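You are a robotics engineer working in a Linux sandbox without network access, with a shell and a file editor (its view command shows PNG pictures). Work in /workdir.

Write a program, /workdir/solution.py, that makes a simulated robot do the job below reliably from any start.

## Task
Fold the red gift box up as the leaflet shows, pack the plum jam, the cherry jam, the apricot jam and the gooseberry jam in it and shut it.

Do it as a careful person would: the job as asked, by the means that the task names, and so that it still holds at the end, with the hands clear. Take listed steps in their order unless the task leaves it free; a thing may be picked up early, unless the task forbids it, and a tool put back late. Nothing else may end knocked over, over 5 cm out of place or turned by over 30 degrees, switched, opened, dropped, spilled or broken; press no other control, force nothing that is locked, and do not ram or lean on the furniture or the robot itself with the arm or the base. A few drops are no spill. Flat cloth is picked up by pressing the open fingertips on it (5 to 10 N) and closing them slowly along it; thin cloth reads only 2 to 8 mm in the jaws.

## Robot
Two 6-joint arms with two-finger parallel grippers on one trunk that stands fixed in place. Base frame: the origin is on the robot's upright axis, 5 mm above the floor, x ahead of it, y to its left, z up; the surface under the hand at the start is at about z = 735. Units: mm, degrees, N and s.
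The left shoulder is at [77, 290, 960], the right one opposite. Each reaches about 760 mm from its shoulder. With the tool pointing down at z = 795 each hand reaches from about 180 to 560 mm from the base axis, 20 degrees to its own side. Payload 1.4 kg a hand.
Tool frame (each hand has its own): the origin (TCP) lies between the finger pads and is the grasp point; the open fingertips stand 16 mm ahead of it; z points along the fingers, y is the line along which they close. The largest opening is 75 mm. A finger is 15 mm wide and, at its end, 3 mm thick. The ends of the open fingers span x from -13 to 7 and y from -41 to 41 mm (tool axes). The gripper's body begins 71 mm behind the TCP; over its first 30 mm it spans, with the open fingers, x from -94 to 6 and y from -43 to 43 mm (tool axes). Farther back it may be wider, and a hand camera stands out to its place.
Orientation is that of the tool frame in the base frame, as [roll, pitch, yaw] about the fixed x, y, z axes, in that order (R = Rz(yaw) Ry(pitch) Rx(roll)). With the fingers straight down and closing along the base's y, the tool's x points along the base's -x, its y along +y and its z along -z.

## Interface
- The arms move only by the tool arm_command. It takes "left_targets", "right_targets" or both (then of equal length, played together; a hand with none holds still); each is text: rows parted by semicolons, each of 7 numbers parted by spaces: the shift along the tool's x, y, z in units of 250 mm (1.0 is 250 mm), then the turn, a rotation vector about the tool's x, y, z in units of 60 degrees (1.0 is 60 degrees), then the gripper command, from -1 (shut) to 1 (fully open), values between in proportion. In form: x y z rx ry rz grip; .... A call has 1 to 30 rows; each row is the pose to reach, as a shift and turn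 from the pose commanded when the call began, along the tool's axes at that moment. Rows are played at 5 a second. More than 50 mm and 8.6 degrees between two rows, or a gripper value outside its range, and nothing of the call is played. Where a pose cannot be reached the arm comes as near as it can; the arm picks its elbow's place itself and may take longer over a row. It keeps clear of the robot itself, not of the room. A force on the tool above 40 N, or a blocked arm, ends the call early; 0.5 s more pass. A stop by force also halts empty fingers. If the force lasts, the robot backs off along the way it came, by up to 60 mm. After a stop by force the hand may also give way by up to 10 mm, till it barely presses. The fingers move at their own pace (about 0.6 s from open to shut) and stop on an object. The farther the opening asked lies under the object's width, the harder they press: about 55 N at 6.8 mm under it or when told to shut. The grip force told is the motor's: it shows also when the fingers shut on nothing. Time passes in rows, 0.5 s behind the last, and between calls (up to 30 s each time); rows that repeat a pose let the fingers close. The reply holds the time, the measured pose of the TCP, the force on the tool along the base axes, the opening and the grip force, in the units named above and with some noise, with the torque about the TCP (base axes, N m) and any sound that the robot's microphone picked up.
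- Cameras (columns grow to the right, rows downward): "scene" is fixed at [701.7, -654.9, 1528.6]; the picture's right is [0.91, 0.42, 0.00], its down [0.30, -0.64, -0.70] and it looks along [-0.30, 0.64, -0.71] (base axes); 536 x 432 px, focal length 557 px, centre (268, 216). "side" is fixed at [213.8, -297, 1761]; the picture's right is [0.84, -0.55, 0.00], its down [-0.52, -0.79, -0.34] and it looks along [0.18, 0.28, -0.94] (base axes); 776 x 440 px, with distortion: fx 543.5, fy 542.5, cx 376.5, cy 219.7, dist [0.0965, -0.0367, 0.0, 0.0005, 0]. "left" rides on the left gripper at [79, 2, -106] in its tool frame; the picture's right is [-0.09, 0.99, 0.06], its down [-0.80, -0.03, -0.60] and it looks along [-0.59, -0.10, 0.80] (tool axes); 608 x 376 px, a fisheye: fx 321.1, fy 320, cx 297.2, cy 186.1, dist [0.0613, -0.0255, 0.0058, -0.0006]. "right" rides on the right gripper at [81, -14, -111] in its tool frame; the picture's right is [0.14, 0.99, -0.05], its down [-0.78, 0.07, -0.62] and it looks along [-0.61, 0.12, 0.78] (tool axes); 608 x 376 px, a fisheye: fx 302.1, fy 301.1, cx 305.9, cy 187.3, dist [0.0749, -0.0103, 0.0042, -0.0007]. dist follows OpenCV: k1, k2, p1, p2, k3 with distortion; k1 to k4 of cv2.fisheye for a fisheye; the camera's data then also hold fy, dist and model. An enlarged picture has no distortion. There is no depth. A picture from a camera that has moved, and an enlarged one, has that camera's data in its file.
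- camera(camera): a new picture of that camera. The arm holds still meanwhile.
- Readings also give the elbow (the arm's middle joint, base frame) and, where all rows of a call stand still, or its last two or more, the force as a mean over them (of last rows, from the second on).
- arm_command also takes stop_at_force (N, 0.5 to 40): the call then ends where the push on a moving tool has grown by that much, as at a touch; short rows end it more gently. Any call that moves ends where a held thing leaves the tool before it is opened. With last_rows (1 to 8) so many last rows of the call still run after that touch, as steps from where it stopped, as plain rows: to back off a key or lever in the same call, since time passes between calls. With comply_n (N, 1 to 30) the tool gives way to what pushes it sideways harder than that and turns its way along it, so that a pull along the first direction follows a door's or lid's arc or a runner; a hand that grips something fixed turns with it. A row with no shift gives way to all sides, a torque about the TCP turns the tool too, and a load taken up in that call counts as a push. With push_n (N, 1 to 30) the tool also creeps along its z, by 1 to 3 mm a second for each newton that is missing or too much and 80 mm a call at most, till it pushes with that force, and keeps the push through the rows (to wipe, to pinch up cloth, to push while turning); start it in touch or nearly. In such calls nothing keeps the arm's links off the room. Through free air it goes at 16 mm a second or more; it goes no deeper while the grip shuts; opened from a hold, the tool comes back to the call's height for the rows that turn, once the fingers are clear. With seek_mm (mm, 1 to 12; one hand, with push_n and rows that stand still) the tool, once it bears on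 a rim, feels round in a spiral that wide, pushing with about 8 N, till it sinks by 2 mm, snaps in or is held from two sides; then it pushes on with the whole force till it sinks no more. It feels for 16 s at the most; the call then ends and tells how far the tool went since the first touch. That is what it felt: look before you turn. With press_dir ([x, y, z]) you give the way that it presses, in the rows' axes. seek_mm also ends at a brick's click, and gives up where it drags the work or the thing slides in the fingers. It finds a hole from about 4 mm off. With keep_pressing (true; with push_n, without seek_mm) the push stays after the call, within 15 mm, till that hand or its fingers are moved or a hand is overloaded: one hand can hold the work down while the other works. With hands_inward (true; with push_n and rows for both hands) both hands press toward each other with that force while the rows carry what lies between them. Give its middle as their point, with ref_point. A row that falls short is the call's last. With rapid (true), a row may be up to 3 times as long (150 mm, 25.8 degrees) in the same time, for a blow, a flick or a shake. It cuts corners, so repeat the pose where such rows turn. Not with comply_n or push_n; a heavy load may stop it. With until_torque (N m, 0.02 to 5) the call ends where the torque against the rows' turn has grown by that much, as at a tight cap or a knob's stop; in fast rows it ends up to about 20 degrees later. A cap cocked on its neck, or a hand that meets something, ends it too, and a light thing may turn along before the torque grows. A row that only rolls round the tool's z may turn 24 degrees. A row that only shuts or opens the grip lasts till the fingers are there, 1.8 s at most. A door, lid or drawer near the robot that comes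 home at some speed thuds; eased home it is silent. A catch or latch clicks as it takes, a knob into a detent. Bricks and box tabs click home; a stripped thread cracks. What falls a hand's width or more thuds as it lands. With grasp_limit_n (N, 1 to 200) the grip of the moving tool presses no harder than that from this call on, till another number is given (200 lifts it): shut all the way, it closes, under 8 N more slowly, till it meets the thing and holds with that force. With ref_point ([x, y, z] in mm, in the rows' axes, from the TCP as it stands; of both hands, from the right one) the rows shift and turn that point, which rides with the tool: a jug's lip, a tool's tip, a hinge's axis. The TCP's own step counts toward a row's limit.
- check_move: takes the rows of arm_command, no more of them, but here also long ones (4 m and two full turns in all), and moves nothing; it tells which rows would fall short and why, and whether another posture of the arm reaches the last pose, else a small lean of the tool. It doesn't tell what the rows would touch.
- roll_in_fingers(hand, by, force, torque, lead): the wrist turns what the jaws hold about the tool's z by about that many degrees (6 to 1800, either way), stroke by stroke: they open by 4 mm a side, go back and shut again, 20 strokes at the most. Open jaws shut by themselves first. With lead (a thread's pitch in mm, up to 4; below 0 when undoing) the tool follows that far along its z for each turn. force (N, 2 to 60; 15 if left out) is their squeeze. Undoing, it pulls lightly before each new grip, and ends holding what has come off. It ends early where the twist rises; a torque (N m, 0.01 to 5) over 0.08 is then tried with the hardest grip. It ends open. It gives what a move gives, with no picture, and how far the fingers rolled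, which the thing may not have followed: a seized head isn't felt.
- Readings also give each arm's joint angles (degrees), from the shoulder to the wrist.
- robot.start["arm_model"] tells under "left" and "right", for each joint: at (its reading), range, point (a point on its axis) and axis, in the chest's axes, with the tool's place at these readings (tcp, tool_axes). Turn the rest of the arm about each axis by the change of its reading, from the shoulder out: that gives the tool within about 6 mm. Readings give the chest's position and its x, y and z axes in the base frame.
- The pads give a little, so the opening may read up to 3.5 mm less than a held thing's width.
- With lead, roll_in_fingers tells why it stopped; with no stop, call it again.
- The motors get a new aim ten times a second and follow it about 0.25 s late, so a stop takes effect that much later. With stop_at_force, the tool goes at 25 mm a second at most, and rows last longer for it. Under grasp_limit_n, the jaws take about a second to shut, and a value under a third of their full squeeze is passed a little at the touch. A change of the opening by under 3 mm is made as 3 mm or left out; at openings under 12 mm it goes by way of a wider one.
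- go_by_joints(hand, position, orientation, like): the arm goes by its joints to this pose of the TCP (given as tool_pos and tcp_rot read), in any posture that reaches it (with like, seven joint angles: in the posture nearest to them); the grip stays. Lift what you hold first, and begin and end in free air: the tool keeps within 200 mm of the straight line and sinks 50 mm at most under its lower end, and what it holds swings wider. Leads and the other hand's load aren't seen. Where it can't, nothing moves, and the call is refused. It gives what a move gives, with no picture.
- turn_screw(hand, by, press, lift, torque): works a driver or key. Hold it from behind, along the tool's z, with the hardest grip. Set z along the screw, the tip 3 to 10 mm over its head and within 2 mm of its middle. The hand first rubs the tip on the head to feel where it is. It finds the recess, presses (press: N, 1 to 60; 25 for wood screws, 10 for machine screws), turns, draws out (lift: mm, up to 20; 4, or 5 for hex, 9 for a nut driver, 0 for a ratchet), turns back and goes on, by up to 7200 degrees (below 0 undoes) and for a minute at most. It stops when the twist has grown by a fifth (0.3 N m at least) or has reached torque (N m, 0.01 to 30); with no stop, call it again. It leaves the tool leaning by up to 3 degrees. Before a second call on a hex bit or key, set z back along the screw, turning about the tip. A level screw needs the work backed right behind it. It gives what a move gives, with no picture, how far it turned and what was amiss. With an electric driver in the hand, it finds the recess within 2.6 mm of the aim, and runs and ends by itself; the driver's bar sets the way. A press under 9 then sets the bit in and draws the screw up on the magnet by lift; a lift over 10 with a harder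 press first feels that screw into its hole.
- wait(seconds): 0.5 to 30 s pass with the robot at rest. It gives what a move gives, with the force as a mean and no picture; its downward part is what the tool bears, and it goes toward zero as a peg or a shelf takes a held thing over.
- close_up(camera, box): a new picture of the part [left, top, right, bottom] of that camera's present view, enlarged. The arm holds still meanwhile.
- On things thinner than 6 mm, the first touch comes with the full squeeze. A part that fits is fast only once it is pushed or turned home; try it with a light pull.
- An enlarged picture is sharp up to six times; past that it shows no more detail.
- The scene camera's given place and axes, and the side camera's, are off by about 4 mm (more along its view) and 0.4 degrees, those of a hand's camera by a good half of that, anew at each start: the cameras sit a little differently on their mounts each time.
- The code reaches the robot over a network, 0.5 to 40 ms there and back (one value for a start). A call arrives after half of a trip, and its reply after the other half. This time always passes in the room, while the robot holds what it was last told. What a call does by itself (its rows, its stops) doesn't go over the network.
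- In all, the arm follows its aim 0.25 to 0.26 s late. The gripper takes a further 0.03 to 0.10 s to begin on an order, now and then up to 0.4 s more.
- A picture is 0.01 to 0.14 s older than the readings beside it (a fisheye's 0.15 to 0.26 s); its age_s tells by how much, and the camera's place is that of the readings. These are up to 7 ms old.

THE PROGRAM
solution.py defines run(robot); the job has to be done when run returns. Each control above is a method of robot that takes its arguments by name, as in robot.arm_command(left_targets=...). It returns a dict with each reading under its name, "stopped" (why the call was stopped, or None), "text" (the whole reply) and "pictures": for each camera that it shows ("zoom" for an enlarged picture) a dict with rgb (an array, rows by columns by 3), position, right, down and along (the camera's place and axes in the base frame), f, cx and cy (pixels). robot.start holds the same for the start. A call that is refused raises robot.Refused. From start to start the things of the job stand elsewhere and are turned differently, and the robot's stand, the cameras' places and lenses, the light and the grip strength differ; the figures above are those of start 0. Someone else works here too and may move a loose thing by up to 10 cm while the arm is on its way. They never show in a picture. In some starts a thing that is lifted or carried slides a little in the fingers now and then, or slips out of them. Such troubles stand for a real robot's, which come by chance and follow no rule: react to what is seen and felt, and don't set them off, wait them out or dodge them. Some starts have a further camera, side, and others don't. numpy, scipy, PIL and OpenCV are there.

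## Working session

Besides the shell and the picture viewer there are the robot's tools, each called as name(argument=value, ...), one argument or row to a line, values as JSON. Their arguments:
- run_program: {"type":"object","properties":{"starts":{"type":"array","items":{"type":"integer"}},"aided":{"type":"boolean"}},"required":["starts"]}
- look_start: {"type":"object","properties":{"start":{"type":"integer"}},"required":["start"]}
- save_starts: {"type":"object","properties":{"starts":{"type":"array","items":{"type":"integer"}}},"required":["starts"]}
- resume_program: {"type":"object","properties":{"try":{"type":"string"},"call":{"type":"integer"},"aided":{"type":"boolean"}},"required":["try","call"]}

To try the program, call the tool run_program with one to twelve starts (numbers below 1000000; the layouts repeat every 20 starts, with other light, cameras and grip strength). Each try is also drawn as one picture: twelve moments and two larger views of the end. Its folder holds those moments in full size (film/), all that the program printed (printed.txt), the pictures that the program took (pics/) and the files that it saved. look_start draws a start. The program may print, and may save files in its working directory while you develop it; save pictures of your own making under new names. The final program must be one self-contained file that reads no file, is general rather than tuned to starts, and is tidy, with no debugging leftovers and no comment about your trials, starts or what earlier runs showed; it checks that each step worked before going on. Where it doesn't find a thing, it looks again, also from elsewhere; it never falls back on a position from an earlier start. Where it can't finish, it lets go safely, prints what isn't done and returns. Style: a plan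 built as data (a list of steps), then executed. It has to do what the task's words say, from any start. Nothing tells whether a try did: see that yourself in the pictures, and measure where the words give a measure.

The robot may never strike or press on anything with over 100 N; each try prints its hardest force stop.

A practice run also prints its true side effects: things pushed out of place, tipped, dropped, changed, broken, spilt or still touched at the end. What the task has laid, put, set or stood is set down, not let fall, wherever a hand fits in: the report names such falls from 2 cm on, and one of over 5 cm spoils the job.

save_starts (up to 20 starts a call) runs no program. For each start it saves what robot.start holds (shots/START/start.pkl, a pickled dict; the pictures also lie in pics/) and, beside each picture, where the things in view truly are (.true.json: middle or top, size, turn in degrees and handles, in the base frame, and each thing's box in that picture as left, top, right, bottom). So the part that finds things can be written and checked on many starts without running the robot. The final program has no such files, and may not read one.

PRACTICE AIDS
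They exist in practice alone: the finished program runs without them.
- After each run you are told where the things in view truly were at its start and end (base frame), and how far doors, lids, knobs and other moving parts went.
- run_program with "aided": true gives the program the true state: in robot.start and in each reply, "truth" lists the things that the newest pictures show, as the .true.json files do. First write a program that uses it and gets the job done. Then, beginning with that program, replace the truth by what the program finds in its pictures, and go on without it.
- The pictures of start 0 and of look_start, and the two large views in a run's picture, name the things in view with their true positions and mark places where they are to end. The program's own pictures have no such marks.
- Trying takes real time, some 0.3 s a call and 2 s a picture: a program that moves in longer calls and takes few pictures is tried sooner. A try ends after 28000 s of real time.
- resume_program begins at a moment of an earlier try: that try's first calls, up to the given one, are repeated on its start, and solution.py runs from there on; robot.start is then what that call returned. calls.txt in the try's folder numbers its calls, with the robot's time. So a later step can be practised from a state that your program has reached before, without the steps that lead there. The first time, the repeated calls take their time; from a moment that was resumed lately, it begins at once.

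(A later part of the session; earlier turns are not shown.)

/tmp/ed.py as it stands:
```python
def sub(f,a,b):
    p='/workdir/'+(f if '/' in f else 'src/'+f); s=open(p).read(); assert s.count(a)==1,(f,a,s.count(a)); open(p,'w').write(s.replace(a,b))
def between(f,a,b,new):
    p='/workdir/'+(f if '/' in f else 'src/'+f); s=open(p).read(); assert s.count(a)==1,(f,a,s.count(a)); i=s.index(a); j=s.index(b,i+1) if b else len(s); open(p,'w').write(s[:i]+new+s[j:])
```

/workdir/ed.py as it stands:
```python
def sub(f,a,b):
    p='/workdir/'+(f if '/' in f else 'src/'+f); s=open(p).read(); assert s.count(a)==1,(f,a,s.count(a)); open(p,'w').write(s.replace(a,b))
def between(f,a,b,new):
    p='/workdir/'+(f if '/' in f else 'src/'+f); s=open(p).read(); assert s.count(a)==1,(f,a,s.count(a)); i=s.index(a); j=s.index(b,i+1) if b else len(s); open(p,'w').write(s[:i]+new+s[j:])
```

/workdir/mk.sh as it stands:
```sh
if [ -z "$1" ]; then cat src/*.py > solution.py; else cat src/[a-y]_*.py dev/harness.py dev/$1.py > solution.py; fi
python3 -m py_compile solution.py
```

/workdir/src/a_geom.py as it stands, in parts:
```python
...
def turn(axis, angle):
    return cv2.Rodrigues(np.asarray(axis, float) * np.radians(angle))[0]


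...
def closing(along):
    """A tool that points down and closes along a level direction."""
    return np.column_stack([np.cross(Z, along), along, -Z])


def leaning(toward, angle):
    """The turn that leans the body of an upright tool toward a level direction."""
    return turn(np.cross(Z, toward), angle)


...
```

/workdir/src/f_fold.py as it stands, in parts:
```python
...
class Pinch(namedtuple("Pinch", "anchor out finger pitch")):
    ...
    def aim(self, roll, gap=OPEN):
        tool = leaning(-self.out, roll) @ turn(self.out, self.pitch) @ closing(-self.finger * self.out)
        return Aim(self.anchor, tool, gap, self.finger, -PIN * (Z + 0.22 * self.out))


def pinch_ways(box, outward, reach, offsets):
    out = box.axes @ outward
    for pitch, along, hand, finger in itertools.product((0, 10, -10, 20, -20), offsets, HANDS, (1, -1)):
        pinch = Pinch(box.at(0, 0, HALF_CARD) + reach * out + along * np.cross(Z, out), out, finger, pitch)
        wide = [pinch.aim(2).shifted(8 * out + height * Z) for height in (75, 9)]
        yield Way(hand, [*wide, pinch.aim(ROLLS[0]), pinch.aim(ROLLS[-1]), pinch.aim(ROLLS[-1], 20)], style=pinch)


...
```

```bash
cd /workdir && python3 - <<'EOF'
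exec(open('/workdir/ed.py').read())
sub('src/f_fold.py','''        tool = leaning(-self.out, roll) @ turn(self.out, self.pitch) @ closing(-self.finger * self.out)
''','''        twist = turn(Z, -6 * np.sign(self.pitch))  # the fingertip's lower corner is to meet the edge
        tool = leaning(-self.out, roll) @ twist @ turn(self.out, self.pitch) @ closing(-self.finger * self.out)
''')
sub('src/f_fold.py','itertools.product((0, 10, -10, 20, -20), offsets','itertools.product((6, -6, 13, -13, 20, -20), offsets')
EOF
cat dev/da.sh dev/x7.py; sh dev/da.sh 2>&1 | tail -24
```

```text
export OMP_NUM_THREADS=1 OPENBLAS_NUM_THREADS=1
(python3 dev/dryall.py 0 1 2 3 4 5 6 7 8 9 > /tmp/a.txt 2>&1 & python3 dev/dryall.py 10 11 12 13 14 15 16 17 18 19 > /tmp/b.txt 2>&1; wait); cat /tmp/a.txt /tmp/b.txt | sed -E 's/(\|[0-9]+ )+(\|[0-9]+)/\2/g; s/slide//g' | cut -c1-420
def run(robot):
    g=restore(J,robot,None); logged(lambda: steps(g))
0 22s |2 (353,-15,-6) |3 (369,-15,-6) |6 r2 |9 l4 |13 r2 |20
1 28s |2 (309,-135,-6) (337,-15,-6) |3 (361,-15,-12) |4 l2 |9 (361,-15,-6) |13 r5 |18 r5 |20
2 20s |2 (361,-15,-6) |3 r5 |9 l4 |13 r1 |20
3 27s |2 (369,-55,-6) r3 r3 |4 l5 |9 (361,-15,-6) |16 r4 |20
4 19s |2 (304,98,-6) (361,-15,-6) |3 r5 |20
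5 20s |2 (335,-51,-6) |3 (369,-15,-6) |4 l4 |9 l3 |13 r0 |16 r3 |20
6 19s |2 (361,-15,-6) |3 r5 |17 r5 |20
7 19s |2 (341,108,-6) (361,-15,-6) |3 r5 |9 l3 |13 (361,-15,-12) |20
8 20s |2 (361,-15,-6) |3 r5 |9 l5 |13 r3 |16 r2 |19 r2 |20
9 18s |2 (355,-14,-6) |3 r1 r4 |13 r3 |20
10 19s |2 (361,-15,-6) |3 r5 |9 l4 |13 r0 |20
11 23s |2 (284,-33,-6) (369,-15,-6) r1 |9 l4 |13 r3 |16 r1 |20
12 21s |2 (361,-55,-6) |9 (353,-15,-6) |20
13 21s |2 (361,-15,-6) |3 r5 |9 l3 |13 r0 |20
14 19s |2 (361,-15,-6) |3 r5 |4 l0 |18 l2 |20
15 21s |2 (361,-15,-6) |3 r5 |19 r2 |20
16 18s |9 (361,-15,-6) |20
17 51s |2 (361,-15,-6) |3 r5 |9 l4 |10 r2 |13 r0 |16 r5 |17 (353,-95,-18) (361,-15,-6) |20
18 17s |2 (361,-15,-6) |3 r5 |20
19 18s |2 (361,-15,-6) |3 r5 |9 l4 |13 r1 |20
```

```bash
cd /workdir && cat src/y_plan.py src/d_watch.py
```

```text
# ---------------------------------------------------------------- the plan

# `act` and `look` take turns till `done` holds, `tries` times at most; the steps it `needs` must still hold.
Step = namedtuple("Step", "title act look done tries needs", defaults=(3, ()))


def fold(title, act, hinge, least, *also, **options):
    return Step(title, act, [do("look", hinge, *also)], lambda job: job.world[hinge] > least, **options)


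def pack(name):
    return Step(f"pack the {name} jam", do("pack", name), [do("look"), do("find_jars")], lambda job: name in job.cargo, 9)


BACK = fold("raise the back wall", do("raise_back"), "back", 30, "lid", "flap", tries=6)
WINGS = [fold(f"fold the {side} wing in", do("fold_wing", f"{side} wing"), f"{side} wing", 86, "back", "lid",
              tries=6, needs=[BACK]) for side in HANDS]
FLAP = fold("fold the flap in", do("fold_flap"), "flap", 38, "back", "lid", needs=[BACK])
PLAN = [
    Step("find the blank", do("survey"), [], lambda job: job.table_edge is not None),
    Step("find the jams", do("find_jars"), [], lambda job: len(job.jars) == len(JAMS)),
    *(fold(f"raise the {side} side", do("raise_side", f"{side} side"), f"{side} side", 80,
           f"{side} front ear", f"{side} back ear", tries=10) for side in HANDS),
    *(fold(f"fold the {side} {end} ear in", do("fold_ear", f"{side} {end} ear"), f"{side} {end} ear", 68, f"{side} side")
      for end in ("front", "back") for side in HANDS),
    fold("raise the front wall", do("raise_front"), "front", 35, "top", "inner", tries=7),
    fold("roll the front wall over till it locks", do("lock_front"), "front", 80, "top", "inner", tries=8),
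    *(fold(f"crease the {side} back ear", do("crease", f"{side} back ear"), f"{side} back ear", 91) for side in HANDS),
    BACK,
    *WINGS,
    FLAP,
    *map(pack, JAMS),
    fold("shut the lid", do("shut"), "lid", 82, "back", "flap", "left wing", "right wing",
         tries=4, needs=[BACK, *WINGS, FLAP]),
]


def carry_out(job, step):
    """Try a step till it is seen to be done; every try ends with the hands clear."""
    for _ in range(step.tries):
        if step.done(job) and not job.lost or not all(carry_out(job, need) for need in step.needs):
            break
        for part in (step.act, do("let_go"), *step.look):
            try:
                part(job)
            except Trouble as trouble:
                print(f"{step.title}: {trouble}")
    return step.done(job) and not job.lost


def run(robot):
    job = Packer(robot)
    for count, step in enumerate(PLAN):
        if not carry_out(job, step):
            print("Not done:", "; ".join(step.title for step in PLAN[count:]))
            return
    print("The box is folded, packed and shut.")
# ---------------------------------------------------------------- looking

JAMS = ("plum", "cherry", "apricot", "gooseberry")
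JAM_TINTS = np.array([0.27, 0.52, 0.54, 0.38]) * np.exp(1j * np.radians([-22, 1, 29, 66]))
TABLE = np.array(list(itertools.product(range(180, 721, 5), range(-450, 401, 5))), float)


class Watcher(Rig):
    """The robot, keeping track of the box and the jars."""

    # Offset along the blank, yaw, tilt, way of the tilt and height of the views that gauge an arm.
    GAUGE_VIEWS = [(0, 0, 15, 0, 230), (0, 80, 25, 70, 190), (40, 35, 40, 0, 170),
                   (30, 60, 25, -60, 200), (0, -80, 25, -70, 190), (-40, -60, 25, 60, 200)]
    # Yaw and tilt of the views of the box; each hand leans toward its own end of it.
    GLANCES = {"left": [(-90, 20), (0, 25)], "right": [(0, 12)]}

    def __init__(self, robot):
        super().__init__(robot)
        self.table_edge = None
        self.lost = False  # whether the last look failed to make the box out
        self.jars, self.jar_size = {}, np.array([43.0, 41.0])  # those that aren't packed yet

    def rate_jars(self, views, jars, slack):
        """How well the views bear out jars that rest on the table or on something thin."""
        foot = jars[:, 2] - np.where(jars[:, 3] > 0, jars[:, 5], jars[:, 6]) / 2 - self.world.mean[2]
        gold = tint_of(views, partial(on_jars, LID_PATCHES, jars))
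        return (support(views, partial(on_jars, JAR_EDGES, jars), slack) - ((foot - 2) / 16) ** 4
                - np.sum((jars[:, 5:] - self.jar_size) ** 2, 1) / 1500 - np.maximum(0.15 - gold.imag, 0))

    def seek_jars(self, views, spots):
        """What looks like jars at some spots of the table, with its rating, the best first."""
        width, height = self.jar_size
        cells = np.c_[spots, np.tile([self.world.mean[2] + height / 2, 0, 0, width, height], (len(spots), 1))]
        cells = cells[in_batches(lambda some: tint_of(views, partial(on_jars, LID_PATCHES, some), abs), cells) > 0.1]
        rate, found = partial(self.rate_jars, views), []
        for poses in ([(-1, 0, 0), (6, 0, 0)], [((width - height) / 2, 90, heading) for heading in range(0, 360, 30)]):
            jars = cells + np.pad(poses, ((0, 0), (2, 2)))[:, None]
            ratings = np.array([in_batches(rate, each, 3) for each in jars])
            cells = cells[np.argsort(ratings.max(0))[-1500:]]
            for _ in range(min(8, len(cells))):
                guess = jars.reshape(-1, 7)[ratings.argmax()]
                ratings[norm((jars - guess)[..., :2]) < 15] = -1
                found.append(climb(rate, guess, [2.5, 2.5, 2.5, 0, guess[3] / 8, 1.2, 1.2]))
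        kept = []
        for rating, jar in sorted(found, key=first, reverse=True):
            if all(norm((jar - better)[:3]) > 32 for _, better in kept):
                kept.append((rating, jar))
        return kept

    def name_jars(self, views, spots):
        """The jams that are seen at some spots, told apart by their tints."""
        seen = [(rating, jar) for rating, jar in self.seek_jars(views, spots) if rating > 0.24]
        if not seen:
            return {}
        ratings, jars = map(np.array, zip(*seen))
        merit = ratings[:, None] - 0.7 * abs([jam_tint(views, jar) for jar in jars] - JAM_TINTS)
        return {JAMS[k]: jars[i] for i, k in zip(*linear_sum_assignment(-np.maximum(merit, 0.19))) if merit[i, k] > 0.2}

    def overview(self, targets):
        """Views of some places on the table, by the fixed cameras and by both hands."""
        targets = np.c_[targets, np.full(len(targets), self.world.mean[2] + 30)]
        views = [self.snap(source, np.vstack([targets - [90, 90, 0], targets + [90, 90, 0]])) for source in self.fixed]
        for hand in HANDS:
            for target in targets:
                with suppress(Trouble):
                    views.append(self.peer(hand, target, 0, 0, 0, 230, 90))
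            self.park(hand)
        for view in views:
            self.world.prepare(view, targets)
        return views

    def find_jars(self):
        """Look for the jams where they last were and in the box, and failing that all over the table."""
        box = self.world.box
        places = np.array([jar[:2] for jar in self.jars.values()] + [box.place[:2]])
        apart = places[~np.triu(cdist(places, places) < 110, 1).any(1)]
        near = (apart, TABLE[cdist(TABLE, places).min(1) < 120])
        wide = ([(560, 150), (560, -50), (560, -250), (380, -200), (380, 100)], TABLE)
        for targets, spots in [near, wide] if "board" in self.things else [wide]:
            views = self.overview(targets)
            for view in views:
                view.hide(box)
            self.note_jars(self.name_jars(views, spots))
            if len(self.jars) + len(self.cargo) == len(JAMS):
                break
        else:
            raise Trouble("not all of the jams are in sight")
        if "board" not in self.things:
            self.jar_size = np.mean([jar[5:] for jar in self.jars.values()], 0)
            self.find_board(views)

    def find_board(self, views):
        places = np.array([jar[:2] for jar in self.jars.values()])
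        boards = np.array([(*middle + [cosd(yaw) * along, sind(yaw) * along], self.world.mean[2] + 6, yaw, 322, 65)
                           for place in places for middle in place + [[-8, 0], [-4, 0], [0, 0], [4, 0], [8, 0]]
                           for yaw in np.arange(40, 140, 1.5) for along in range(-140, 141, 10)])

        def rate(guesses, slack):
            return support(views, partial(board_outline, guesses), slack) - norm(guesses[:, 4:] - [322, 65]) / 500

        _, board = climb(rate, boards[in_batches(rate, boards, 3).argmax()], [3, 5, 0, 1, 6, 2])
        self.things["board"] = np.vstack(board_outline(board * [[1] * 6, [1] * 5 + [0]])[0])

    def note_jars(self, seen):
        """Enter jars as things to keep off, or as the box's cargo; packed ones may be out of sight."""
        box, self.jars = self.world.box, {}
        drum = np.array([[cosd(a), sind(a), z] for a in range(0, 360, 30) for z in (0, 1)]) * self.jar_size[[0, 0, 1]] / 2
        for name, jar in seen.items():
            if all(abs(box.local(jar[:3])) < [78, 60, 36]):
                self.cargo[name] = box.local(jar[:3]) + drum
                self.things.pop(name, None)
            elif name not in self.cargo:
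                self.jars[name], self.things[name] = jar, jar[:3] + drum

    def spot_jar(self, hand, name):
        """Check from just above a jar that it is still there, and tell where exactly."""
        self.wait(0.6)
        view, jar = self.snap(hand), self.jars[name]
        self.world.prepare(view, jar[None, :3])
        view.hide(self.world.box)
        rating, seen = climb(partial(self.rate_jars, [view]), jar, [3, 3, 0, 0, jar[3] / 20, 0, 0])
        if rating < 0.22 or norm((seen - jar)[:2]) > 14:
            raise Trouble(f"the {name} jam has moved")
        return seen[:3]

    def views_of_box(self, margin=0):
        box = self.world.box
        cloud = box.cloud()
        low, high = box.local(cloud).min(0), box.local(cloud).max(0)
        around = np.vstack([cloud - [margin, margin, 0], cloud + [margin, margin, 40]])
        views = [self.snap(source, around) for source in self.fixed]
        for hand, glances in self.GLANCES.items():
            for yaw, tilt in glances:
                target = box.at(0, high[1] - 110 if yaw else (low[1] + high[1]) / 2, 0.3 * high[2])
                bearing = self.bearing(hand, target) - box.yaw
                with suppress(NoRoom):
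                    views.append(self.peer(hand, target, yaw - bearing, tilt, -90 * self.arms[hand].signs[0] - bearing, 270, 60))
            self.park(hand)
        for view in views:
            self.world.prepare(view, around if margin else cloud)
        return views

    def look(self, *names):
        """See where the box is, after the given hinges were bent; if it isn't found so, search more widely."""
        world, self.lost = self.world, True
        known = world.mean.copy()
        for margin in (0, 120):
            views, box = self.views_of_box(margin), world.box
            for reach, hinges in ((0, names), (130, names), (0, HINGES), (130, HINGES))[not names:]:
                if reach:
                    world.locate(views, box.place, reach, box.yaw + np.arange(-40, 41, 4))
                if world.track(views, hinges) > 0.65:
                    self.lost = False
                    return
                world.mean = known.copy()
        raise Trouble("the box can't be made out")

    def survey(self):
        """Find the flat blank, and gauge the cameras and both arms on its outline."""
        world = self.world
        self.park(*HANDS)
        views = [self.snap(source) for source in self.fixed]
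        table = np.array(list(itertools.product(range(150, 560, 10), range(-450, 350, 10), [world.mean[2]])))
        for view in views:
            world.prepare(view, table)
        if world.locate(views, table.mean(0), 300, range(-180, 180, 5)) < 0.3:
            raise Trouble("the blank isn't in sight")
        prior = world.mean.copy(), world.cov.copy()
        views = [self.snap(source, world.box.cloud()) for source in self.fixed]
        for view in views:
            world.prepare(view, world.box.cloud())
        world.fit(views)
        for hand in HANDS:
            box = world.box
            middle = min((20, -90), key=lambda v: norm(box.at(0, v, 0) - self.arms[hand].foot))
            for along, *angles in self.GAUGE_VIEWS:
                with suppress(Trouble):
                    views.append(self.peer(hand, box.at(0, middle + along, 0), *angles))
                    world.prepare(views[-1], world.box.cloud())
                    world.fit(views[-1:], reaches=(25, 16, 10, 6, 3, 2))
            self.park(hand)
        start = world.mean.copy()
        world.mean, world.cov = prior
        if world.fit(views, reaches=(6, 4, 3, 2, 1.5), start=start) < 0.85:
            raise Trouble("the pictures of the blank don't agree")
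        self.table_edge = world.box.cloud()[:, 0].min() - 8
```

```bash
cd /workdir && sh mk.sh x7 && cp -r src dev/src_ctx8 && cat src/g_pack.py
```

```text
# ---------------------------------------------------------------- packing

SLOTS = [(-31, -29), (33, -29), (-35, 25), (35, 25)]
LIFT = 75.0
TILTS = (15, 25, 33, 40, 47)


def straddle(box, outer, inner, finger, push=0, press=0):
    """One fingertip at each point; the outer (1) or the inner one (-1) pushes to the front and presses down."""
    front, x = box.axes[:, 1], -box.axes[:, 0]
    sign = np.sign((outer - inner) @ front)
    y = sign * unit(outer - inner)
    aim = Aim((outer + inner) / 2, np.column_stack([x, y, np.cross(x, y)]), norm(outer - inner))
    return aim.by(finger * sign).but(force=push * front - press * Z)


def shutting_aims(box):
    """The right hand rears the back wall and bows the lid; the left one tucks the flap in and lowers the lid."""
    def lid(angle, reach, off=2):
        return box.bent({"back": 90, "lid": angle}).on("lid", [0, -127.8 - reach, -off])

    def flap(angle, bend):
        return box.bent({"back": 90, "lid": angle, "flap": bend}).on("flap", [0, -300, -2])

    rear = [straddle(box, box.at(0, -79, z), lid(angle, reach), 1, push)
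            for z, angle, reach, push in ((28, 30, 54, 4), (36, 45, 60, 5), (40, 58, 64, 4))]
    rear = [rear[0].shifted(box.axes @ shift) for shift in ([0, -135, 40], [0, -115, 0], [0, -50, 0])] + rear
    bow = [straddle(box, box.at(0, v, 40), lid(angle, 66), -1, 1, 2.5) for v, angle in ((-81, 60), (-79, 66))]
    tuck = [straddle(box, flap(66, bend), lid(66, 118, off), 1, -push)
            for bend, off, push in ((box.angles["flap"] - 20, 14, 0), (70, 8, 1), (95, 5, 3), (122, 2, 5))]
    tuck = [tuck[0].shifted(box.axes @ shift) for shift in ([0, 40, 25], [0, 0, 15])] + tuck
    free = straddle(box, box.at(0, 88, 72), lid(78, 118), -1, 0, 2)
    lower = [straddle(box, flap(78, 118), lid(78, 118), 1, -5, 2), free, free.but(point=lid(90, 118), force=-Z)]
    return rear, bow, tuck, lower


class Packer(Folder):
    """The robot, filling the box and shutting it."""

    def grip(self, hand, tilt, centre, gap, yaws):
        """The way to hold a jar at `centre` with the fingers at a tilt, and its room; its style is the yaw."""
        bearing = self.bearing(hand, centre)
        tools = ((yaw, pointing(yaw, tilt, yaw)) for yaw in sorted(yaws, key=lambda yaw: abs(wrap(yaw - bearing))))
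        ways = (Way(hand, [Aim(centre + tool @ TIP + share * LIFT * Z, tool, gap) for share in (1, 0.5, 0)], style=yaw)
                for yaw, tool in tools)
        return self.choose(ways, spare=PANELS, ample=2 * AMPLE)

    def free_slots(self, box, *_):
        return [box.at(*slot, HALF_CARD + self.jar_size[1] / 2) for slot in SLOTS
                if all(norm(points.mean(0)[:2] - slot) > self.jar_size[0] for points in self.cargo.values())]

    def free_spots(self, box, centre, hand, radius=450, air=50):
        """Spots on the table, about `radius` from a hand's arm, with some air round them; near ones first."""
        (width, height), grid = self.jar_size, TABLE[np.all(TABLE % 30 == 0, 1)]
        spots = grid[(abs(norm(grid - self.arms[hand].foot[:2]) - radius) < 40)
                     & (grid[:, 0] > self.table_edge + 120) & (abs(grid[:, 1]) < 310)]
        free = cdist(spots, self.obstacles(PANELS)[:, :2]).min(1)
        order = np.argsort(norm(spots - centre[:2]) / 8 - np.minimum(free, air))
        return [np.r_[spots[k], box.place[2] - HALF_CARD + height / 2] for k in order[:4] if free[k] > width / 2 + 18]

    def carries(self, jar, hand):
        """The tilt and the yaws to take a jar with, the tilt to set it down with, and where; the best first."""
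        tilt, heading = jar[3:5]
        if not tilt:
            yaws = self.bearing(hand, jar[:3]) + np.arange(-30, 31, 15)
            return ([(tilt, yaws, tilt, self.free_slots) for tilt in TILTS[:3]]
                    + [(tilt, yaws, tilt, self.free_spots) for tilt in TILTS])
        anywhere = partial(self.free_spots, radius=380, air=130)
        return ([(before, [heading + about], after, goals) for goals in (self.free_slots, anywhere)
                 for before, about, after in ((47, 180, -30), (40, 180, -33), (-30, 0, 47))]
                + [(tilt, heading + np.arange(0, 360, 90), tilt, anywhere) for tilt in TILTS])

    def carrying_way(self, box, jar):
        """The way to carry a jar into the box, and its room.

        One that is too far away is first brought nearer; one that has fallen over is stood up,
        or laid down with its lid toward the arm.
        """
        most, best = 0, None
        for choices in zip(*(self.carries(jar, hand) for hand in HANDS)):
            for hand, (before, yaws, after, goals) in zip(HANDS, choices):
                room, pick = self.grip(hand, before, jar[:3], OPEN, yaws)
                if best and best.style != (goals == self.free_slots, before == after) and most > 3:
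                    return most - 1, best
                for goal in goals(box, jar[:3], hand) if room > most else ():
                    bearing = self.bearing(hand, goal)
                    turns = bearing + np.arange(-120, 121, 15)
                    if jar[3] and before == after:
                        turns = turns[np.argsort(cosd(jar[4] + turns - pick.style - bearing))[:6]]
                    there, place = self.grip(hand, after, goal, self.jar_size[0] + 10, turns)
                    if min(room, there) > most:
                        most = min(room, there)
                        best = pick._replace(back=place.aims, style=(goals == self.free_slots, before == after))
                    if most > AMPLE + 2:
                        return most - 1, best
        return most - 1, best

    def pack(self, name):
        """Carry a jar into the box, or to where it is easier to take; if it can't be set down there, put it back."""
        if name not in self.jars:
            raise Trouble(f"the {name} jam isn't in sight")
        self.things.pop(name, None)
        hand, (above, _, pick), (over, _, place), *_ = self.arrange(lambda box: self.carrying_way(box, self.jars[name]))
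        self.travel(hand, above, grasp_limit_n=200)
        pick = pick.shifted(self.spot_jar(hand, name) - pick.tcp)
        self.move(hand, pick.shifted(35 * Z), pick, stride=10)
        self.settle(hand)
        self.move(hand, pick, jaws=0, rest=4)
        if not self.jar_size.min() - 8 < self.gap(hand) < self.jar_size.max() + 6:
            raise Trouble(f"the {name} jam isn't between the fingers")
        self.carrying = hand
        try:
            self.move(hand, pick.shifted(LIFT * Z).but(gap=place.gap), jaws=0)
            self.set_down(hand, place)
            self.jars[name][:3] = place.tcp
        finally:
            if self.carrying:
                self.set_down(hand, pick, insist=True)

    def set_down(self, hand, place, insist=False):
        self.travel(hand, place.shifted(LIFT * Z), insist, jaws=0)
        self.move(hand, place.shifted(40 * Z), jaws=0)
        self.settle(hand, jaws=0)
        self.move(hand, place.shifted(15 * Z), jaws=0, stride=6)
        blocked = self.where(hand).tcp[2] > place.tcp[2] + 27 and not insist
        if not blocked:
            self.move(hand, place.but(force=-2 * Z), jaws=0, stride=4, rest=2)
            self.trace("down", hand)
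            self.carrying = None
            self.move(hand, place, rest=2)
        self.move(hand, place.shifted(LIFT * Z), jaws=0 if blocked else None)
        if blocked:
            raise Trouble("something is in the jar's way")

    def shutting_way(self, box):
        rear, bow, tuck, lower = shutting_aims(box)
        room, way = self.choose([Way("right", rear + bow)], ridge_pins)
        return min(room, self.room("left", tuck + lower, bow[-1])), way

    def shut(self):
        ridge = self.arrange(self.shutting_way).hold
        rear, bow, tuck, lower = shutting_aims(self.world.box)
        front = self.world.box.axes[:, 1]
        self.pin("left", ridge)
        self.travel("right", rear[0])
        self.follow("right", rear[1:] + bow[:1])
        self.move("left", ridge.shifted(3 * Z), ridge.backed(70))
        self.move("right", bow[1], stride=8)
        self.settle("right")
        self.move("left", *tuck[:2])
        self.follow("left", tuck[2:], stride=6)
        self.move("right", bow[1].by(-bow[1].finger).but(force=5 * front))
        self.follow("left", lower[:1], stride=6)
        self.move("right", bow[1].shifted(-5 * front))
        self.follow("left", lower[1:], stride=6)
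        home = lower[-1]
        for press in (4, 8, 14, 22):
            if self.where("left", home.finger).point[2] > home.point[2]:
                self.move("left", home.but(force=-press * Z))
                self.trace(press, "left")
        self.move("right", bow[1].shifted(70 * Z - 15 * front))
```

run_program(
  starts=[0,7,11,17,29,4],
  aided=true,
)

```text
start 0: the program ran to its end; ended at 2397 s after 1344 calls; force stops 2, the hardest at 40 N; side effects: none; picture: runs/075_start0/film.png
truly, at the start (base frame, mm): red gift box middle [324.0, 86.0, 736.0], turned 172.0 degrees; plum jam middle [549.0, 5.0, 762.0], turned -7.0 degrees; red gift box inside top [324.0, 85.0, 738.0], turned 172.0 degrees; cherry jam middle [508.0, -134.0, 762.0], turned -163.0 degrees; apricot jam middle [525.0, -67.0, 762.0], turned -78.0 degrees; gooseberry jam middle [574.0, 80.0, 762.0], turned -99.0 degrees; red gift box front wall middle [339.0, 187.0, 736.0], turned to -0.0 degrees (shut 90.0, open 0.0); red gift box wall top middle [343.0, 216.0, 736.0], turned to -0.0 degrees (shut 90.0, open 0.0); red gift box right side middle [208.0, 103.0, 736.0], turned to 0.0 degrees (shut 90.0, open 0.0); red gift box right front ear middle [223.0, 205.0, 736.0], turned to -0.0 degrees (shut 90.0, open 0.0); red gift box inner wall middle [347.0, 244.0, 736.0], turned to -0.0 degrees (shut 90.0, open 0.0); red gift box left side middle [440.0, 69.0, 736.0], turned to 0.0 degrees (shut 90.0, open 0.0); red gift box back wall middle [309.0, -15.0, 736.0], turned to -0.0 degrees (shut 90.0, open 0.0); red gift box left front ear middle [455.0, 170.0, 736.0], turned to -0.0 degrees (shut 90.0, open 0.0); red gift box right back ear middle [193.0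, 3.0, 736.0], turned to 0.0 degrees (shut 90.0, open 0.0); red gift box left back ear middle [425.0, -32.0, 736.0], turned to 0.0 degrees (shut 90.0, open 0.0)
truly, at the end (base frame, mm): red gift box middle [358.0, -26.0, 736.0], turned 173.0 degrees; plum jam middle [381.0, -59.0, 757.0], turned -107.0 degrees; red gift box inside top [358.0, -28.0, 738.0], turned 173.0 degrees; cherry jam middle [321.0, -56.0, 757.0], turned 161.0 degrees; apricot jam middle [319.0, -1.0, 757.0], turned -41.0 degrees; gooseberry jam middle [387.0, 2.0, 757.0], turned -163.0 degrees; red gift box back wall middle [349.0, -103.0, 762.0], turned to 87.5 degrees (shut 90.0, open 0.0); red gift box right back ear middle [287.0, -92.0, 762.0], turned to 89.4 degrees (shut 90.0, open 0.0); red gift box left back ear middle [412.0, -106.0, 761.0], turned to 89.5 degrees (shut 90.0, open 0.0); red gift box right front ear middle [305.0, 54.0, 762.0], turned to 89.6 degrees (shut 90.0, open 0.0); red gift box wall top middle [367.0, 47.0, 787.0], turned to 86.8 degrees (shut 90.0, open 0.0); red gift box front wall middle [367.0, 50.0, 762.0], turned to 89.4 degrees (shut 90.0, open 0.0); red gift box inner wall middle [366.0, 43.0, 762.0], turned to 92.4 degrees (shut 90.0, open 0.0); red gift box lid middle [357.0, -33.0, 788.0], turned to 91.9 degrees (shut 90.0, open 0.0); red gift box lid flap middle [366.0, 39.0, 767.0], turned to 87.7 degrees (shut 90.0, open 0.0)
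truly, parts that move: red gift box front wall turns from 90 (shut) to 0 (open) degrees: -0 at the start, -1.1 to 91.2 on the way, 89.4 at the end; red gift box wall top turns from 90 (shut) to 0 (open) degrees: -0 at the start, -0.2 to 89.4 on the way, 86.8 at the end; red gift box right side turns from 90 (shut) to 0 (open) degrees: 0 at the start, 0 to 142.7 on the way, 89.5 at the end; red gift box right front ear turns from 90 (shut) to 0 (open) degrees: -0 at the start, -18.3 to 128.1 on the way, 89.6 at the end; red gift box inner wall turns from 90 (shut) to 0 (open) degrees: -0 at the start, -0 to 124.5 on the way, 92.4 at the end; red gift box left side turns from 90 (shut) to 0 (open) degrees: 0 at the start, 0 to 141.4 on the way, 90.6 at the end; red gift box back wall turns from 90 (shut) to 0 (open) degrees: -0 at the start, -0.5 to 90.8 on the way, 87.5 at the end; red gift box left front ear turns from 90 (shut) to 0 (open) degrees: -0 at the start, -14.2 to 131.5 on the way, 89.6 at the end
True 20:51:28 1994s []

start 7: the program ran to its end; ended at 2628 s after 1413 calls; force stops 0; side effects: none; picture: runs/075_start7/film.png
truly, at the start (base frame, mm): red gift box middle [341.0, 108.0, 750.0], turned 157.0 degrees; plum jam middle [568.0, 149.0, 778.0], turned 52.0 degrees; red gift box inside top [340.0, 106.0, 752.0], turned 157.0 degrees; cherry jam middle [556.0, -110.0, 778.0], turned 21.0 degrees; apricot jam middle [545.0, 11.0, 778.0], turned -94.0 degrees; gooseberry jam middle [556.0, 64.0, 778.0], turned 26.0 degrees; red gift box front wall middle [381.0, 202.0, 750.0], turned to -0.0 degrees (shut 90.0, open 0.0); red gift box left lid wing middle [359.0, -120.0, 750.0], turned to 0.0 degrees (shut 90.0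, open 0.0); red gift box wall top middle [392.0, 228.0, 750.0], turned to -0.0 degrees (shut 90.0, open 0.0); red gift box lid middle [262.0, -76.0, 750.0], turned to -0.0 degrees (shut 90.0, open 0.0); red gift box inner wall middle [403.0, 254.0, 750.0], turned to -0.0 degrees (shut 90.0, open 0.0); red gift box right front ear middle [273.0, 248.0, 750.0], turned to -0.0 degrees (shut 90.0, open 0.0); red gift box lid flap middle [226.0, -161.0, 750.0], turned to 0.0 degrees (shut 90.0, open 0.0); red gift box right side middle [233.0, 154.0, 750.0], turned to 0.0 degrees (shut 90.0, open 0.0); red gift box left back ear middle [408.0, -32.0, 750.0], turned to 0.0 degrees (shut 90.0, open 0.0); red gift box back wall middle [300.0, 14.0, 750.0], turned to -0.0 degrees (shut 90.0, open 0.0)
truly, at the end (base frame, mm): red gift box middle [374.0, 13.0, 750.0], turned 177.0 degrees; plum jam middle [335.0, -8.0, 773.0], turned -40.0 degrees; red gift box inside top [374.0, 11.0, 752.0], turned 177.0 degrees; cherry jam middle [404.0, -23.0, 773.0], turned 116.0 degrees; apricot jam middle [403.0, 26.0, 773.0], turned -98.0 degrees; gooseberry jam middle [334.0, 46.0, 773.0], turned -31.0 degrees; red gift box wall top middle [378.0, 86.0, 802.0], turned to 82.3 degrees (shut 90.0, open 0.0); red gift box right front ear middle [316.0, 89.0, 776.0], turned to 89.6 degrees (shut 90.0, open 0.0); red gift box front wall middle [378.0, 89.0, 776.0], turned to 89.5 degrees (shut 90.0, open 0.0); red gift box inner wall middle [378.0, 82.0, 777.0], turned to 96.8 degrees (shut 90.0, open 0.0); red gift box lid flap middle [378.0, 78.0, 777.0], turned to 86.3 degrees (shut 90.0, open 0.0); red gift box back wall middle [369.0, -65.0, 776.0], turned to 87.8 degrees (shut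 90.0, open 0.0); red gift box right back ear middle [307.0, -57.0, 776.0], turned to 89.4 degrees (shut 90.0, open 0.0); red gift box left front ear middle [441.0, 82.0, 776.0], turned to 89.6 degrees (shut 90.0, open 0.0); red gift box left back ear middle [433.0, -64.0, 776.0], turned to 89.9 degrees (shut 90.0, open 0.0)
truly, parts that move: red gift box front wall turns from 90 (shut) to 0 (open) degrees: -0 at the start, -1.3 to 91.4 on the way, 89.5 at the end; red gift box left lid wing turns from 90 (shut) to 0 (open) degrees: 0 at the start, 0 to 172 on the way, 98.7 at the end; red gift box wall top turns from 90 (shut) to 0 (open) degrees: -0 at the start, -0.2 to 82.7 on the way, 82.3 at the end; red gift box lid turns from 90 (shut) to 0 (open) degrees: -0 at the start, -0.1 to 93.5 on the way, 93.5 at the end; red gift box inner wall turns from 90 (shut) to 0 (open) degrees: -0 at the start, -0 to 115.2 on the way, 96.8 at the end; red gift box right front ear turns from 90 (shut) to 0 (open) degrees: -0 at the start, -11.3 to 136.4 on the way, 89.6 at the end; red gift box lid flap turns from 90 (shut) to 0 (open) degrees: 0 at the start, 0 to 105.3 on the way, 86.3 at the end; red gift box right side turns from 90 (shut) to 0 (open) degrees: 0 at the start, 0 to 140 on the way, 89.5 at the end
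True 20:54:14 2141s []

start 11: the program ran to its end; ended at 2026 s after 1079 calls; force stops 0; side effects: none; picture: runs/075_start11/film.png
truly, at the start (base frame, mm): red gift box middle [284.0, -33.0, 735.0], turned -166.0 degrees; plum jam middle [500.0, -18.0, 762.0], turned 23.0 degrees; red gift box inside top [284.0, -34.0, 736.0], turned -166.0 degrees; cherry jam middle [505.0, -108.0, 762.0], turned -53.0 degrees; apricot jam middle [508.0, 47.0, 762.0], turned 50.0 degrees; gooseberry jam middle [491.0, 129.0, 762.0], turned -149.0 degrees; red gift box lid middle [333.0, -226.0, 735.0], turned to 0.0 degrees (shut 90.0, open 0.0); red gift box back wall middle [309.0, -132.0, 735.0], turned to -0.0 degrees (shut 90.0, open 0.0); red gift box left lid wing middle [437.0, -202.0, 735.0], turned to 0.0 degrees (shut 90.0, open 0.0); red gift box left back ear middle [422.0, -102.0, 735.0], turned to 0.0 degrees (shut 90.0, open 0.0); red gift box lid flap middle [356.0, -315.0, 735.0], turned to 0.0 degrees (shut 90.0, open 0.0); red gift box inner wall middle [244.0, 122.0, 735.0], turned to -0.0 degrees (shut 90.0, open 0.0); red gift box right lid wing middle [231.0, -255.0, 735.0], turned to 0.0 degrees (shut 90.0, open 0.0); red gift box wall top middle [251.0, 94.0, 735.0], turned to -0.0 degrees (shut 90.0, open 0.0); red gift box right back ear middle [196.0, -160.0, 735.0], turned to 0.0 degrees (shut 90.0, open 0.0); red gift box left front ear middle [372.0, 96.0, 735.0], turned to -0.0 degrees (shut 90.0, open 0.0)
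truly, at the end (base frame, mm): red gift box middle [366.0, 19.0, 735.0], turned -178.0 degrees; plum jam middle [500.0, -18.0, 762.0], turned 23.0 degrees; red gift box inside top [366.0, 17.0, 736.0], turned -178.0 degrees; cherry jam middle [505.0, -108.0, 762.0], turned -53.0 degrees; apricot jam middle [508.0, 47.0, 762.0], turned 50.0 degrees; gooseberry jam middle [491.0, 129.0, 762.0], turned -149.0 degrees; red gift box lid flap middle [374.0, -161.0, 919.0], turned to 3.2 degrees (shut 90.0, open 0.0); red gift box right lid wing middle [273.0, -116.0, 843.0], turned to 53.9 degrees (shut 90.0, open 0.0); red gift box lid middle [372.0, -125.0, 834.0], turned to 24.1 degrees (shut 90.0, open 0.0); red gift box left lid wing middle [455.0, -105.0, 845.0], turned to 98.4 degrees (shut 90.0, open 0.0); red gift box wall top middle [363.0, 92.0, 786.0], turned to 84.4 degrees (shut 90.0, open 0.0); red gift box right front ear middle [300.0, 90.0, 761.0], turned to 89.6 degrees (shut 90.0, open 0.0); red gift box front wall middle [362.0, 96.0, 760.0], turned to 89.5 degrees (shut 90.0, open 0.0); red gift box inner wall middle [363.0, 89.0, 761.0], turned to 94.7 degrees (shut 90.0, open 0.0); red gift box left front ear middle [425.0, 95.0, 760.0], turned to 89.6 degrees (shut 90.0, open 0.0); red gift box back wall middle [370.0, -77.0, 752.0], turned to 41.9 degrees (shut 90.0, open 0.0)
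truly, parts that move: red gift box lid turns from 90 (shut) to 0 (open) degrees: 0 at the start, -0.2 to 48.2 on the way, 24.1 at the end; red gift box back wall turns from 90 (shut) to 0 (open) degrees: -0 at the start, -0.7 to 45.8 on the way, 41.9 at the end; red gift box left lid wing turns from 90 (shut) to 0 (open) degrees: 0 at the start, 0 to 172 on the way, 98.4 at the end; red gift box left back ear turns from 90 (shut) to 0 (open) degrees: 0 at the start, -11.1 to 172 on the way, 99 at the end; red gift box lid flap turns from 90 (shut) to 0 (open) degrees: 0 at the start, -5.6 to 46.2 on the way, 3.2 at the end; red gift box inner wall turns from 90 (shut) to 0 (open) degrees: -0 at the start, -0.1 to 123.6 on the way, 94.7 at the end; red gift box right lid wing turns from 90 (shut) to 0 (open) degrees: 0 at the start, 0 to 97 on the way, 53.9 at the end; red gift box wall top turns from 90 (shut) to 0 (open) degrees: -0 at the start, -0.2 to 90.2 on the way, 84.4 at the end
False 20:46:33 1681s ['FAILED 14 fold the right wing in\n']

start 17: the program ran to its end; ended at 590 s after 365 calls; force stops 0; side effects: none; picture: runs/075_start17/film.png
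truly, at the start (base frame, mm): red gift box middle [267.0, -5.0, 747.0], turned 175.0 degrees; plum jam middle [469.0, -108.0, 775.0], turned -30.0 degrees; red gift box inside top [267.0, -7.0, 749.0], turned 175.0 degrees; cherry jam middle [484.0, -193.0, 775.0], turned 9.0 degrees; apricot jam middle [485.0, -245.0, 775.0], turned 151.0 degrees; gooseberry jam middle [509.0, -343.0, 775.0], turned -170.0 degrees; red gift box left lid wing middle [356.0, -216.0, 747.0], turned to 0.0 degrees (shut 90.0, open 0.0); red gift box lid middle [250.0, -204.0, 747.0], turned to 0.0 degrees (shut 90.0, open 0.0); red gift box lid flap middle [243.0, -296.0, 747.0], turned to 0.0 degrees (shut 90.0, open 0.0); red gift box back wall middle [258.0, -107.0, 747.0], turned to -0.0 degrees (shut 90.0, open 0.0); red gift box front wall middle [275.0, 97.0, 747.0], turned to -0.0 degrees (shut 90.0, open 0.0); red gift box left side middle [383.0, -15.0, 747.0], turned to 0.0 degrees (shut 90.0, open 0.0); red gift box right side middle [150.0, 4.0, 747.0], turned to 0.0 degrees (shut 90.0, open 0.0); red gift box wall top middle [277.0, 125.0, 747.0], turned to -0.0 degrees (shut 90.0, open 0.0); red gift box left back ear middle [375.0, -116.0, 747.0], turned to 0.0 degrees (shut 90.0, open 0.0); red gift box right back ear middle [142.0, -97.0, 747.0], turned to 0.0 degrees (shut 90.0, open 0.0)
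truly, at the end (base frame, mm): red gift box middle [327.0, 82.0, 747.0], turned 166.0 degrees; plum jam middle [473.0, -108.0, 775.0], turned -31.0 degrees; red gift box inside top [327.0, 81.0, 749.0], turned 166.0 degrees; cherry jam middle [487.0, -193.0, 775.0], turned 8.0 degrees; apricot jam middle [487.0, -246.0, 775.0], turned 150.0 degrees; gooseberry jam middle [510.0, -344.0, 775.0], turned -171.0 degrees; red gift box inner wall middle [367.0, 237.0, 747.0], turned to -0.0 degrees (shut 90.0, open 0.0); red gift box right front ear middle [239.0, 211.0, 747.0], turned to 0.1 degrees (shut 90.0, open 0.0); red gift box wall top middle [360.0, 209.0, 747.0], turned to 0.0 degrees (shut 90.0, open 0.0); red gift box lid flap middle [255.0, -200.0, 747.0], turned to 0.0 degrees (shut 90.0, open 0.0); red gift box front wall middle [353.0, 181.0, 747.0], turned to 0.1 degrees (shut 90.0, open 0.0); jam board middle [496.0, -211.0, 750.0], turned 101.0 degrees; red gift box left lid wing middle [380.0, -140.0, 747.0], turned to 0.0 degrees (shut 90.0, open 0.0); red gift box lid middle [278.0, -111.0, 747.0], turned to -0.0 degrees (shut 90.0, open 0.0); red gift box left front ear middle [466.0, 152.0, 747.0], turned to 0.0 degrees (shut 90.0, open 0.0); red gift box right side middle [214.0, 111.0, 747.0], turned to 0.1 degrees (shut 90.0, open 0.0)
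truly, parts that move: red gift box left lid wing turns from 90 (shut) to 0 (open) degrees: 0 at the start, 0 to 0 on the way, 0 at the end; red gift box lid turns from 90 (shut) to 0 (open) degrees: 0 at the start, 0 to 0 on the way, -0 at the end; red gift box lid flap turns from 90 (shut) to 0 (open) degrees: 0 at the start, 0 to 0 on the way, 0 at the end; red gift box back wall turns from 90 (shut) to 0 (open) degrees: -0 at the start, -0 to -0 on the way, 0 at the end; red gift box front wall turns from 90 (shut) to 0 (open) degrees: -0 at the start, -0 to 0.2 on the way, 0.1 at the end; red gift box left side turns from 90 (shut) to 0 (open) degrees: 0 at the start, 0 to 13.9 on the way, 0 at the end; red gift box right side turns from 90 (shut) to 0 (open) degrees: 0 at the start, 0 to 0.1 on the way, 0.1 at the end; red gift box wall top turns from 90 (shut) to 0 (open) degrees: -0 at the start, -0 to -0 on the way, 0 at the end
False 20:26:22 470s ['FAILED 2 raise the left side\n']

start 29: the program ran to its end; ended at 2364 s after 1317 calls; force stops 0; side effects: none; picture: runs/075_start29/film.png
truly, at the start (base frame, mm): red gift box middle [355.0, -14.0, 748.0], turned 133.0 degrees; plum jam middle [538.0, -191.0, 776.0], turned -179.0 degrees; red gift box inside top [353.0, -16.0, 749.0], turned 133.0 degrees; cherry jam middle [535.0, -124.0, 776.0], turned 28.0 degrees; apricot jam middle [494.0, -259.0, 776.0], turned -74.0 degrees; gooseberry jam middle [559.0, -54.0, 776.0], turned -47.0 degrees; red gift box right side middle [274.0, 71.0, 748.0], turned to 0.0 degrees (shut 90.0, open 0.0); red gift box right back ear middle [200.0, 1.0, 748.0], turned to 0.0 degrees (shut 90.0, open 0.0); red gift box right front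 ear middle [349.0, 141.0, 748.0], turned to -0.0 degrees (shut 90.0, open 0.0); red gift box back wall middle [280.0, -85.0, 748.0], turned to -0.0 degrees (shut 90.0, open 0.0); red gift box front wall middle [429.0, 56.0, 748.0], turned to -0.0 degrees (shut 90.0, open 0.0); red gift box left lid wing middle [281.0, -231.0, 748.0], turned to 0.0 degrees (shut 90.0, open 0.0); red gift box right lid wing middle [134.0, -76.0, 748.0], turned to 0.0 degrees (shut 90.0, open 0.0); red gift box wall top middle [450.0, 76.0, 748.0], turned to -0.0 degrees (shut 90.0, open 0.0); red gift box left back ear middle [361.0, -169.0, 748.0], turned to 0.0 degrees (shut 90.0, open 0.0); red gift box inner wall middle [471.0, 95.0, 748.0], turned to -0.0 degrees (shut 90.0, open 0.0)
truly, at the end (base frame, mm): red gift box middle [352.0, 19.0, 748.0], turned 172.0 degrees; plum jam middle [315.0, 40.0, 770.0], turned -108.0 degrees; red gift box inside top [352.0, 17.0, 749.0], turned 172.0 degrees; cherry jam middle [384.0, -17.0, 770.0], turned 106.0 degrees; apricot jam middle [384.0, 35.0, 770.0], turned -19.0 degrees; gooseberry jam middle [319.0, -7.0, 770.0], turned -147.0 degrees; red gift box right front ear middle [300.0, 100.0, 774.0], turned to 89.6 degrees (shut 90.0, open 0.0); red gift box wall top middle [362.0, 92.0, 799.0], turned to 88.9 degrees (shut 90.0, open 0.0); red gift box front wall middle [362.0, 95.0, 773.0], turned to 89.4 degrees (shut 90.0, open 0.0); red gift box inner wall middle [361.0, 88.0, 774.0], turned to 90.3 degrees (shut 90.0, open 0.0); red gift box lid flap middle [361.0, 84.0, 776.0], turned to 86.8 degrees (shut 90.0, open 0.0); red gift box left front ear middle [424.0, 83.0, 774.0], turned to 89.6 degrees (shut 90.0, open 0.0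); jam board middle [536.0, -163.0, 751.0], turned -107.0 degrees; red gift box back wall middle [342.0, -58.0, 773.0], turned to 87.6 degrees (shut 90.0, open 0.0); red gift box left back ear middle [405.0, -62.0, 774.0], turned to 89.8 degrees (shut 90.0, open 0.0); red gift box right back ear middle [280.0, -45.0, 774.0], turned to 89.8 degrees (shut 90.0, open 0.0)
truly, parts that move: red gift box right side turns from 90 (shut) to 0 (open) degrees: 0 at the start, 0 to 142.7 on the way, 89.5 at the end; red gift box right back ear turns from 90 (shut) to 0 (open) degrees: 0 at the start, -18.3 to 172 on the way, 89.8 at the end; red gift box right front ear turns from 90 (shut) to 0 (open) degrees: -0 at the start, -18.3 to 136.9 on the way, 89.6 at the end; red gift box back wall turns from 90 (shut) to 0 (open) degrees: -0 at the start, -0.3 to 90.8 on the way, 87.6 at the end; red gift box front wall turns from 90 (shut) to 0 (open) degrees: -0 at the start, -2.8 to 92.7 on the way, 89.4 at the end; red gift box left lid wing turns from 90 (shut) to 0 (open) degrees: 0 at the start, 0 to 172 on the way, 98.7 at the end; red gift box right lid wing turns from 90 (shut) to 0 (open) degrees: 0 at the start, 0 to 172 on the way, 98.8 at the end; red gift box wall top turns from 90 (shut) to 0 (open) degrees: -0 at the start, -0.2 to 90.7 on the way, 88.9 at the end
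True 20:51:03 1935s []

start 4: the program ran to its end; ended at 2419 s after 1319 calls; force stops 0; side effects: none; picture: runs/075_start4/film.png
truly, at the start (base frame, mm): red gift box middle [304.0, 98.0, 734.0], turned 158.0 degrees; plum jam middle [554.0, -39.0, 761.0], turned 113.0 degrees; red gift box inside top [303.0, 96.0, 735.0], turned 158.0 degrees; cherry jam middle [523.0, -123.0, 761.0], turned 69.0 degrees; apricot jam middle [557.0, 64.0, 761.0], turned 156.0 degrees; gooseberry jam middle [544.0, 160.0, 761.0], turned -65.0 degrees; red gift box wall top middle [353.0, 219.0, 734.0], turned to -0.0 degrees (shut 90.0, open 0.0); red gift box front wall middle [342.0, 192.0, 734.0], turned to -0.0 degrees (shut 90.0, open 0.0); red gift box inner wall middle [364.0, 245.0, 734.0], turned to -0.0 degrees (shut 90.0, open 0.0); red gift box right front ear middle [234.0, 237.0, 734.0], turned to -0.0 degrees (shut 90.0, open 0.0); red gift box left front ear middle [451.0, 148.0, 734.0], turned to -0.0 degrees (shut 90.0, open 0.0); red gift box right side middle [195.0, 142.0, 734.0], turned to 0.0 degrees (shut 90.0, open 0.0); red gift box left side middle [412.0, 53.0, 734.0], turned to -0.0 degrees (shut 90.0, open 0.0); red gift box back wall middle [265.0, 3.0, 734.0], turned to -0.0 degrees (shut 90.0, open 0.0); red gift box right back ear middle [157.0, 48.0, 734.0], turned to 0.0 degrees (shut 90.0, open 0.0); red gift box left back ear middle [374.0, -41.0, 734.0], turned to 0.0 degrees (shut 90.0, open 0.0)
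truly, at the end (base frame, mm): red gift box middle [371.0, -29.0, 734.0], turned 176.0 degrees; plum jam middle [332.0, -61.0, 757.0], turned 82.0 degrees; red gift box inside top [370.0, -31.0, 735.0], turned 176.0 degrees; cherry jam middle [398.0, -60.0, 757.0], turned -140.0 degrees; apricot jam middle [330.0, 12.0, 757.0], turned 106.0 degrees; gooseberry jam middle [402.0, 1.0, 757.0], turned -161.0 degrees; red gift box back wall middle [365.0, -107.0, 760.0], turned to 87.6 degrees (shut 90.0, open 0.0); red gift box right back ear middle [303.0, -98.0, 760.0], turned to 89.4 degrees (shut 90.0, open 0.0); red gift box left back ear middle [428.0, -107.0, 759.0], turned to 89.5 degrees (shut 90.0, open 0.0); red gift box wall top middle [375.0, 44.0, 785.0], turned to 86.1 degrees (shut 90.0, open 0.0); red gift box right front ear middle [313.0, 48.0, 760.0], turned to 89.6 degrees (shut 90.0, open 0.0); red gift box lid middle [370.0, -36.0, 784.0], turned to 92.8 degrees (shut 90.0, open 0.0); red gift box front wall middle [376.0, 48.0, 760.0], turned to 89.4 degrees (shut 90.0, open 0.0)
truly, parts that move: red gift box wall top turns from 90 (shut) to 0 (open) degrees: -0 at the start, -0.4 to 89.7 on the way, 86.1 at the end; red gift box front wall turns from 90 (shut) to 0 (open) degrees: -0 at the start, -1.4 to 92.8 on the way, 89.4 at the end; red gift box inner wall turns from 90 (shut) to 0 (open) degrees: -0 at the start, -0 to 121.9 on the way, 93.1 at the end; red gift box right front ear turns from 90 (shut) to 0 (open) degrees: -0 at the start, -14.3 to 134.9 on the way, 89.6 at the end; red gift box left front ear turns from 90 (shut) to 0 (open) degrees: -0 at the start, -12.9 to 136.6 on the way, 89.6 at the end; red gift box right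 side turns from 90 (shut) to 0 (open) degrees: 0 at the start, 0 to 141.5 on the way, 89.3 at the end; red gift box left side turns from 90 (shut) to 0 (open) degrees: -0 at the start, -0 to 140.8 on the way, 90.1 at the end; red gift box back wall turns from 90 (shut) to 0 (open) degrees: -0 at the start, -0.5 to 90.7 on the way, 87.6 at the end
True 20:52:00 1976s []
```

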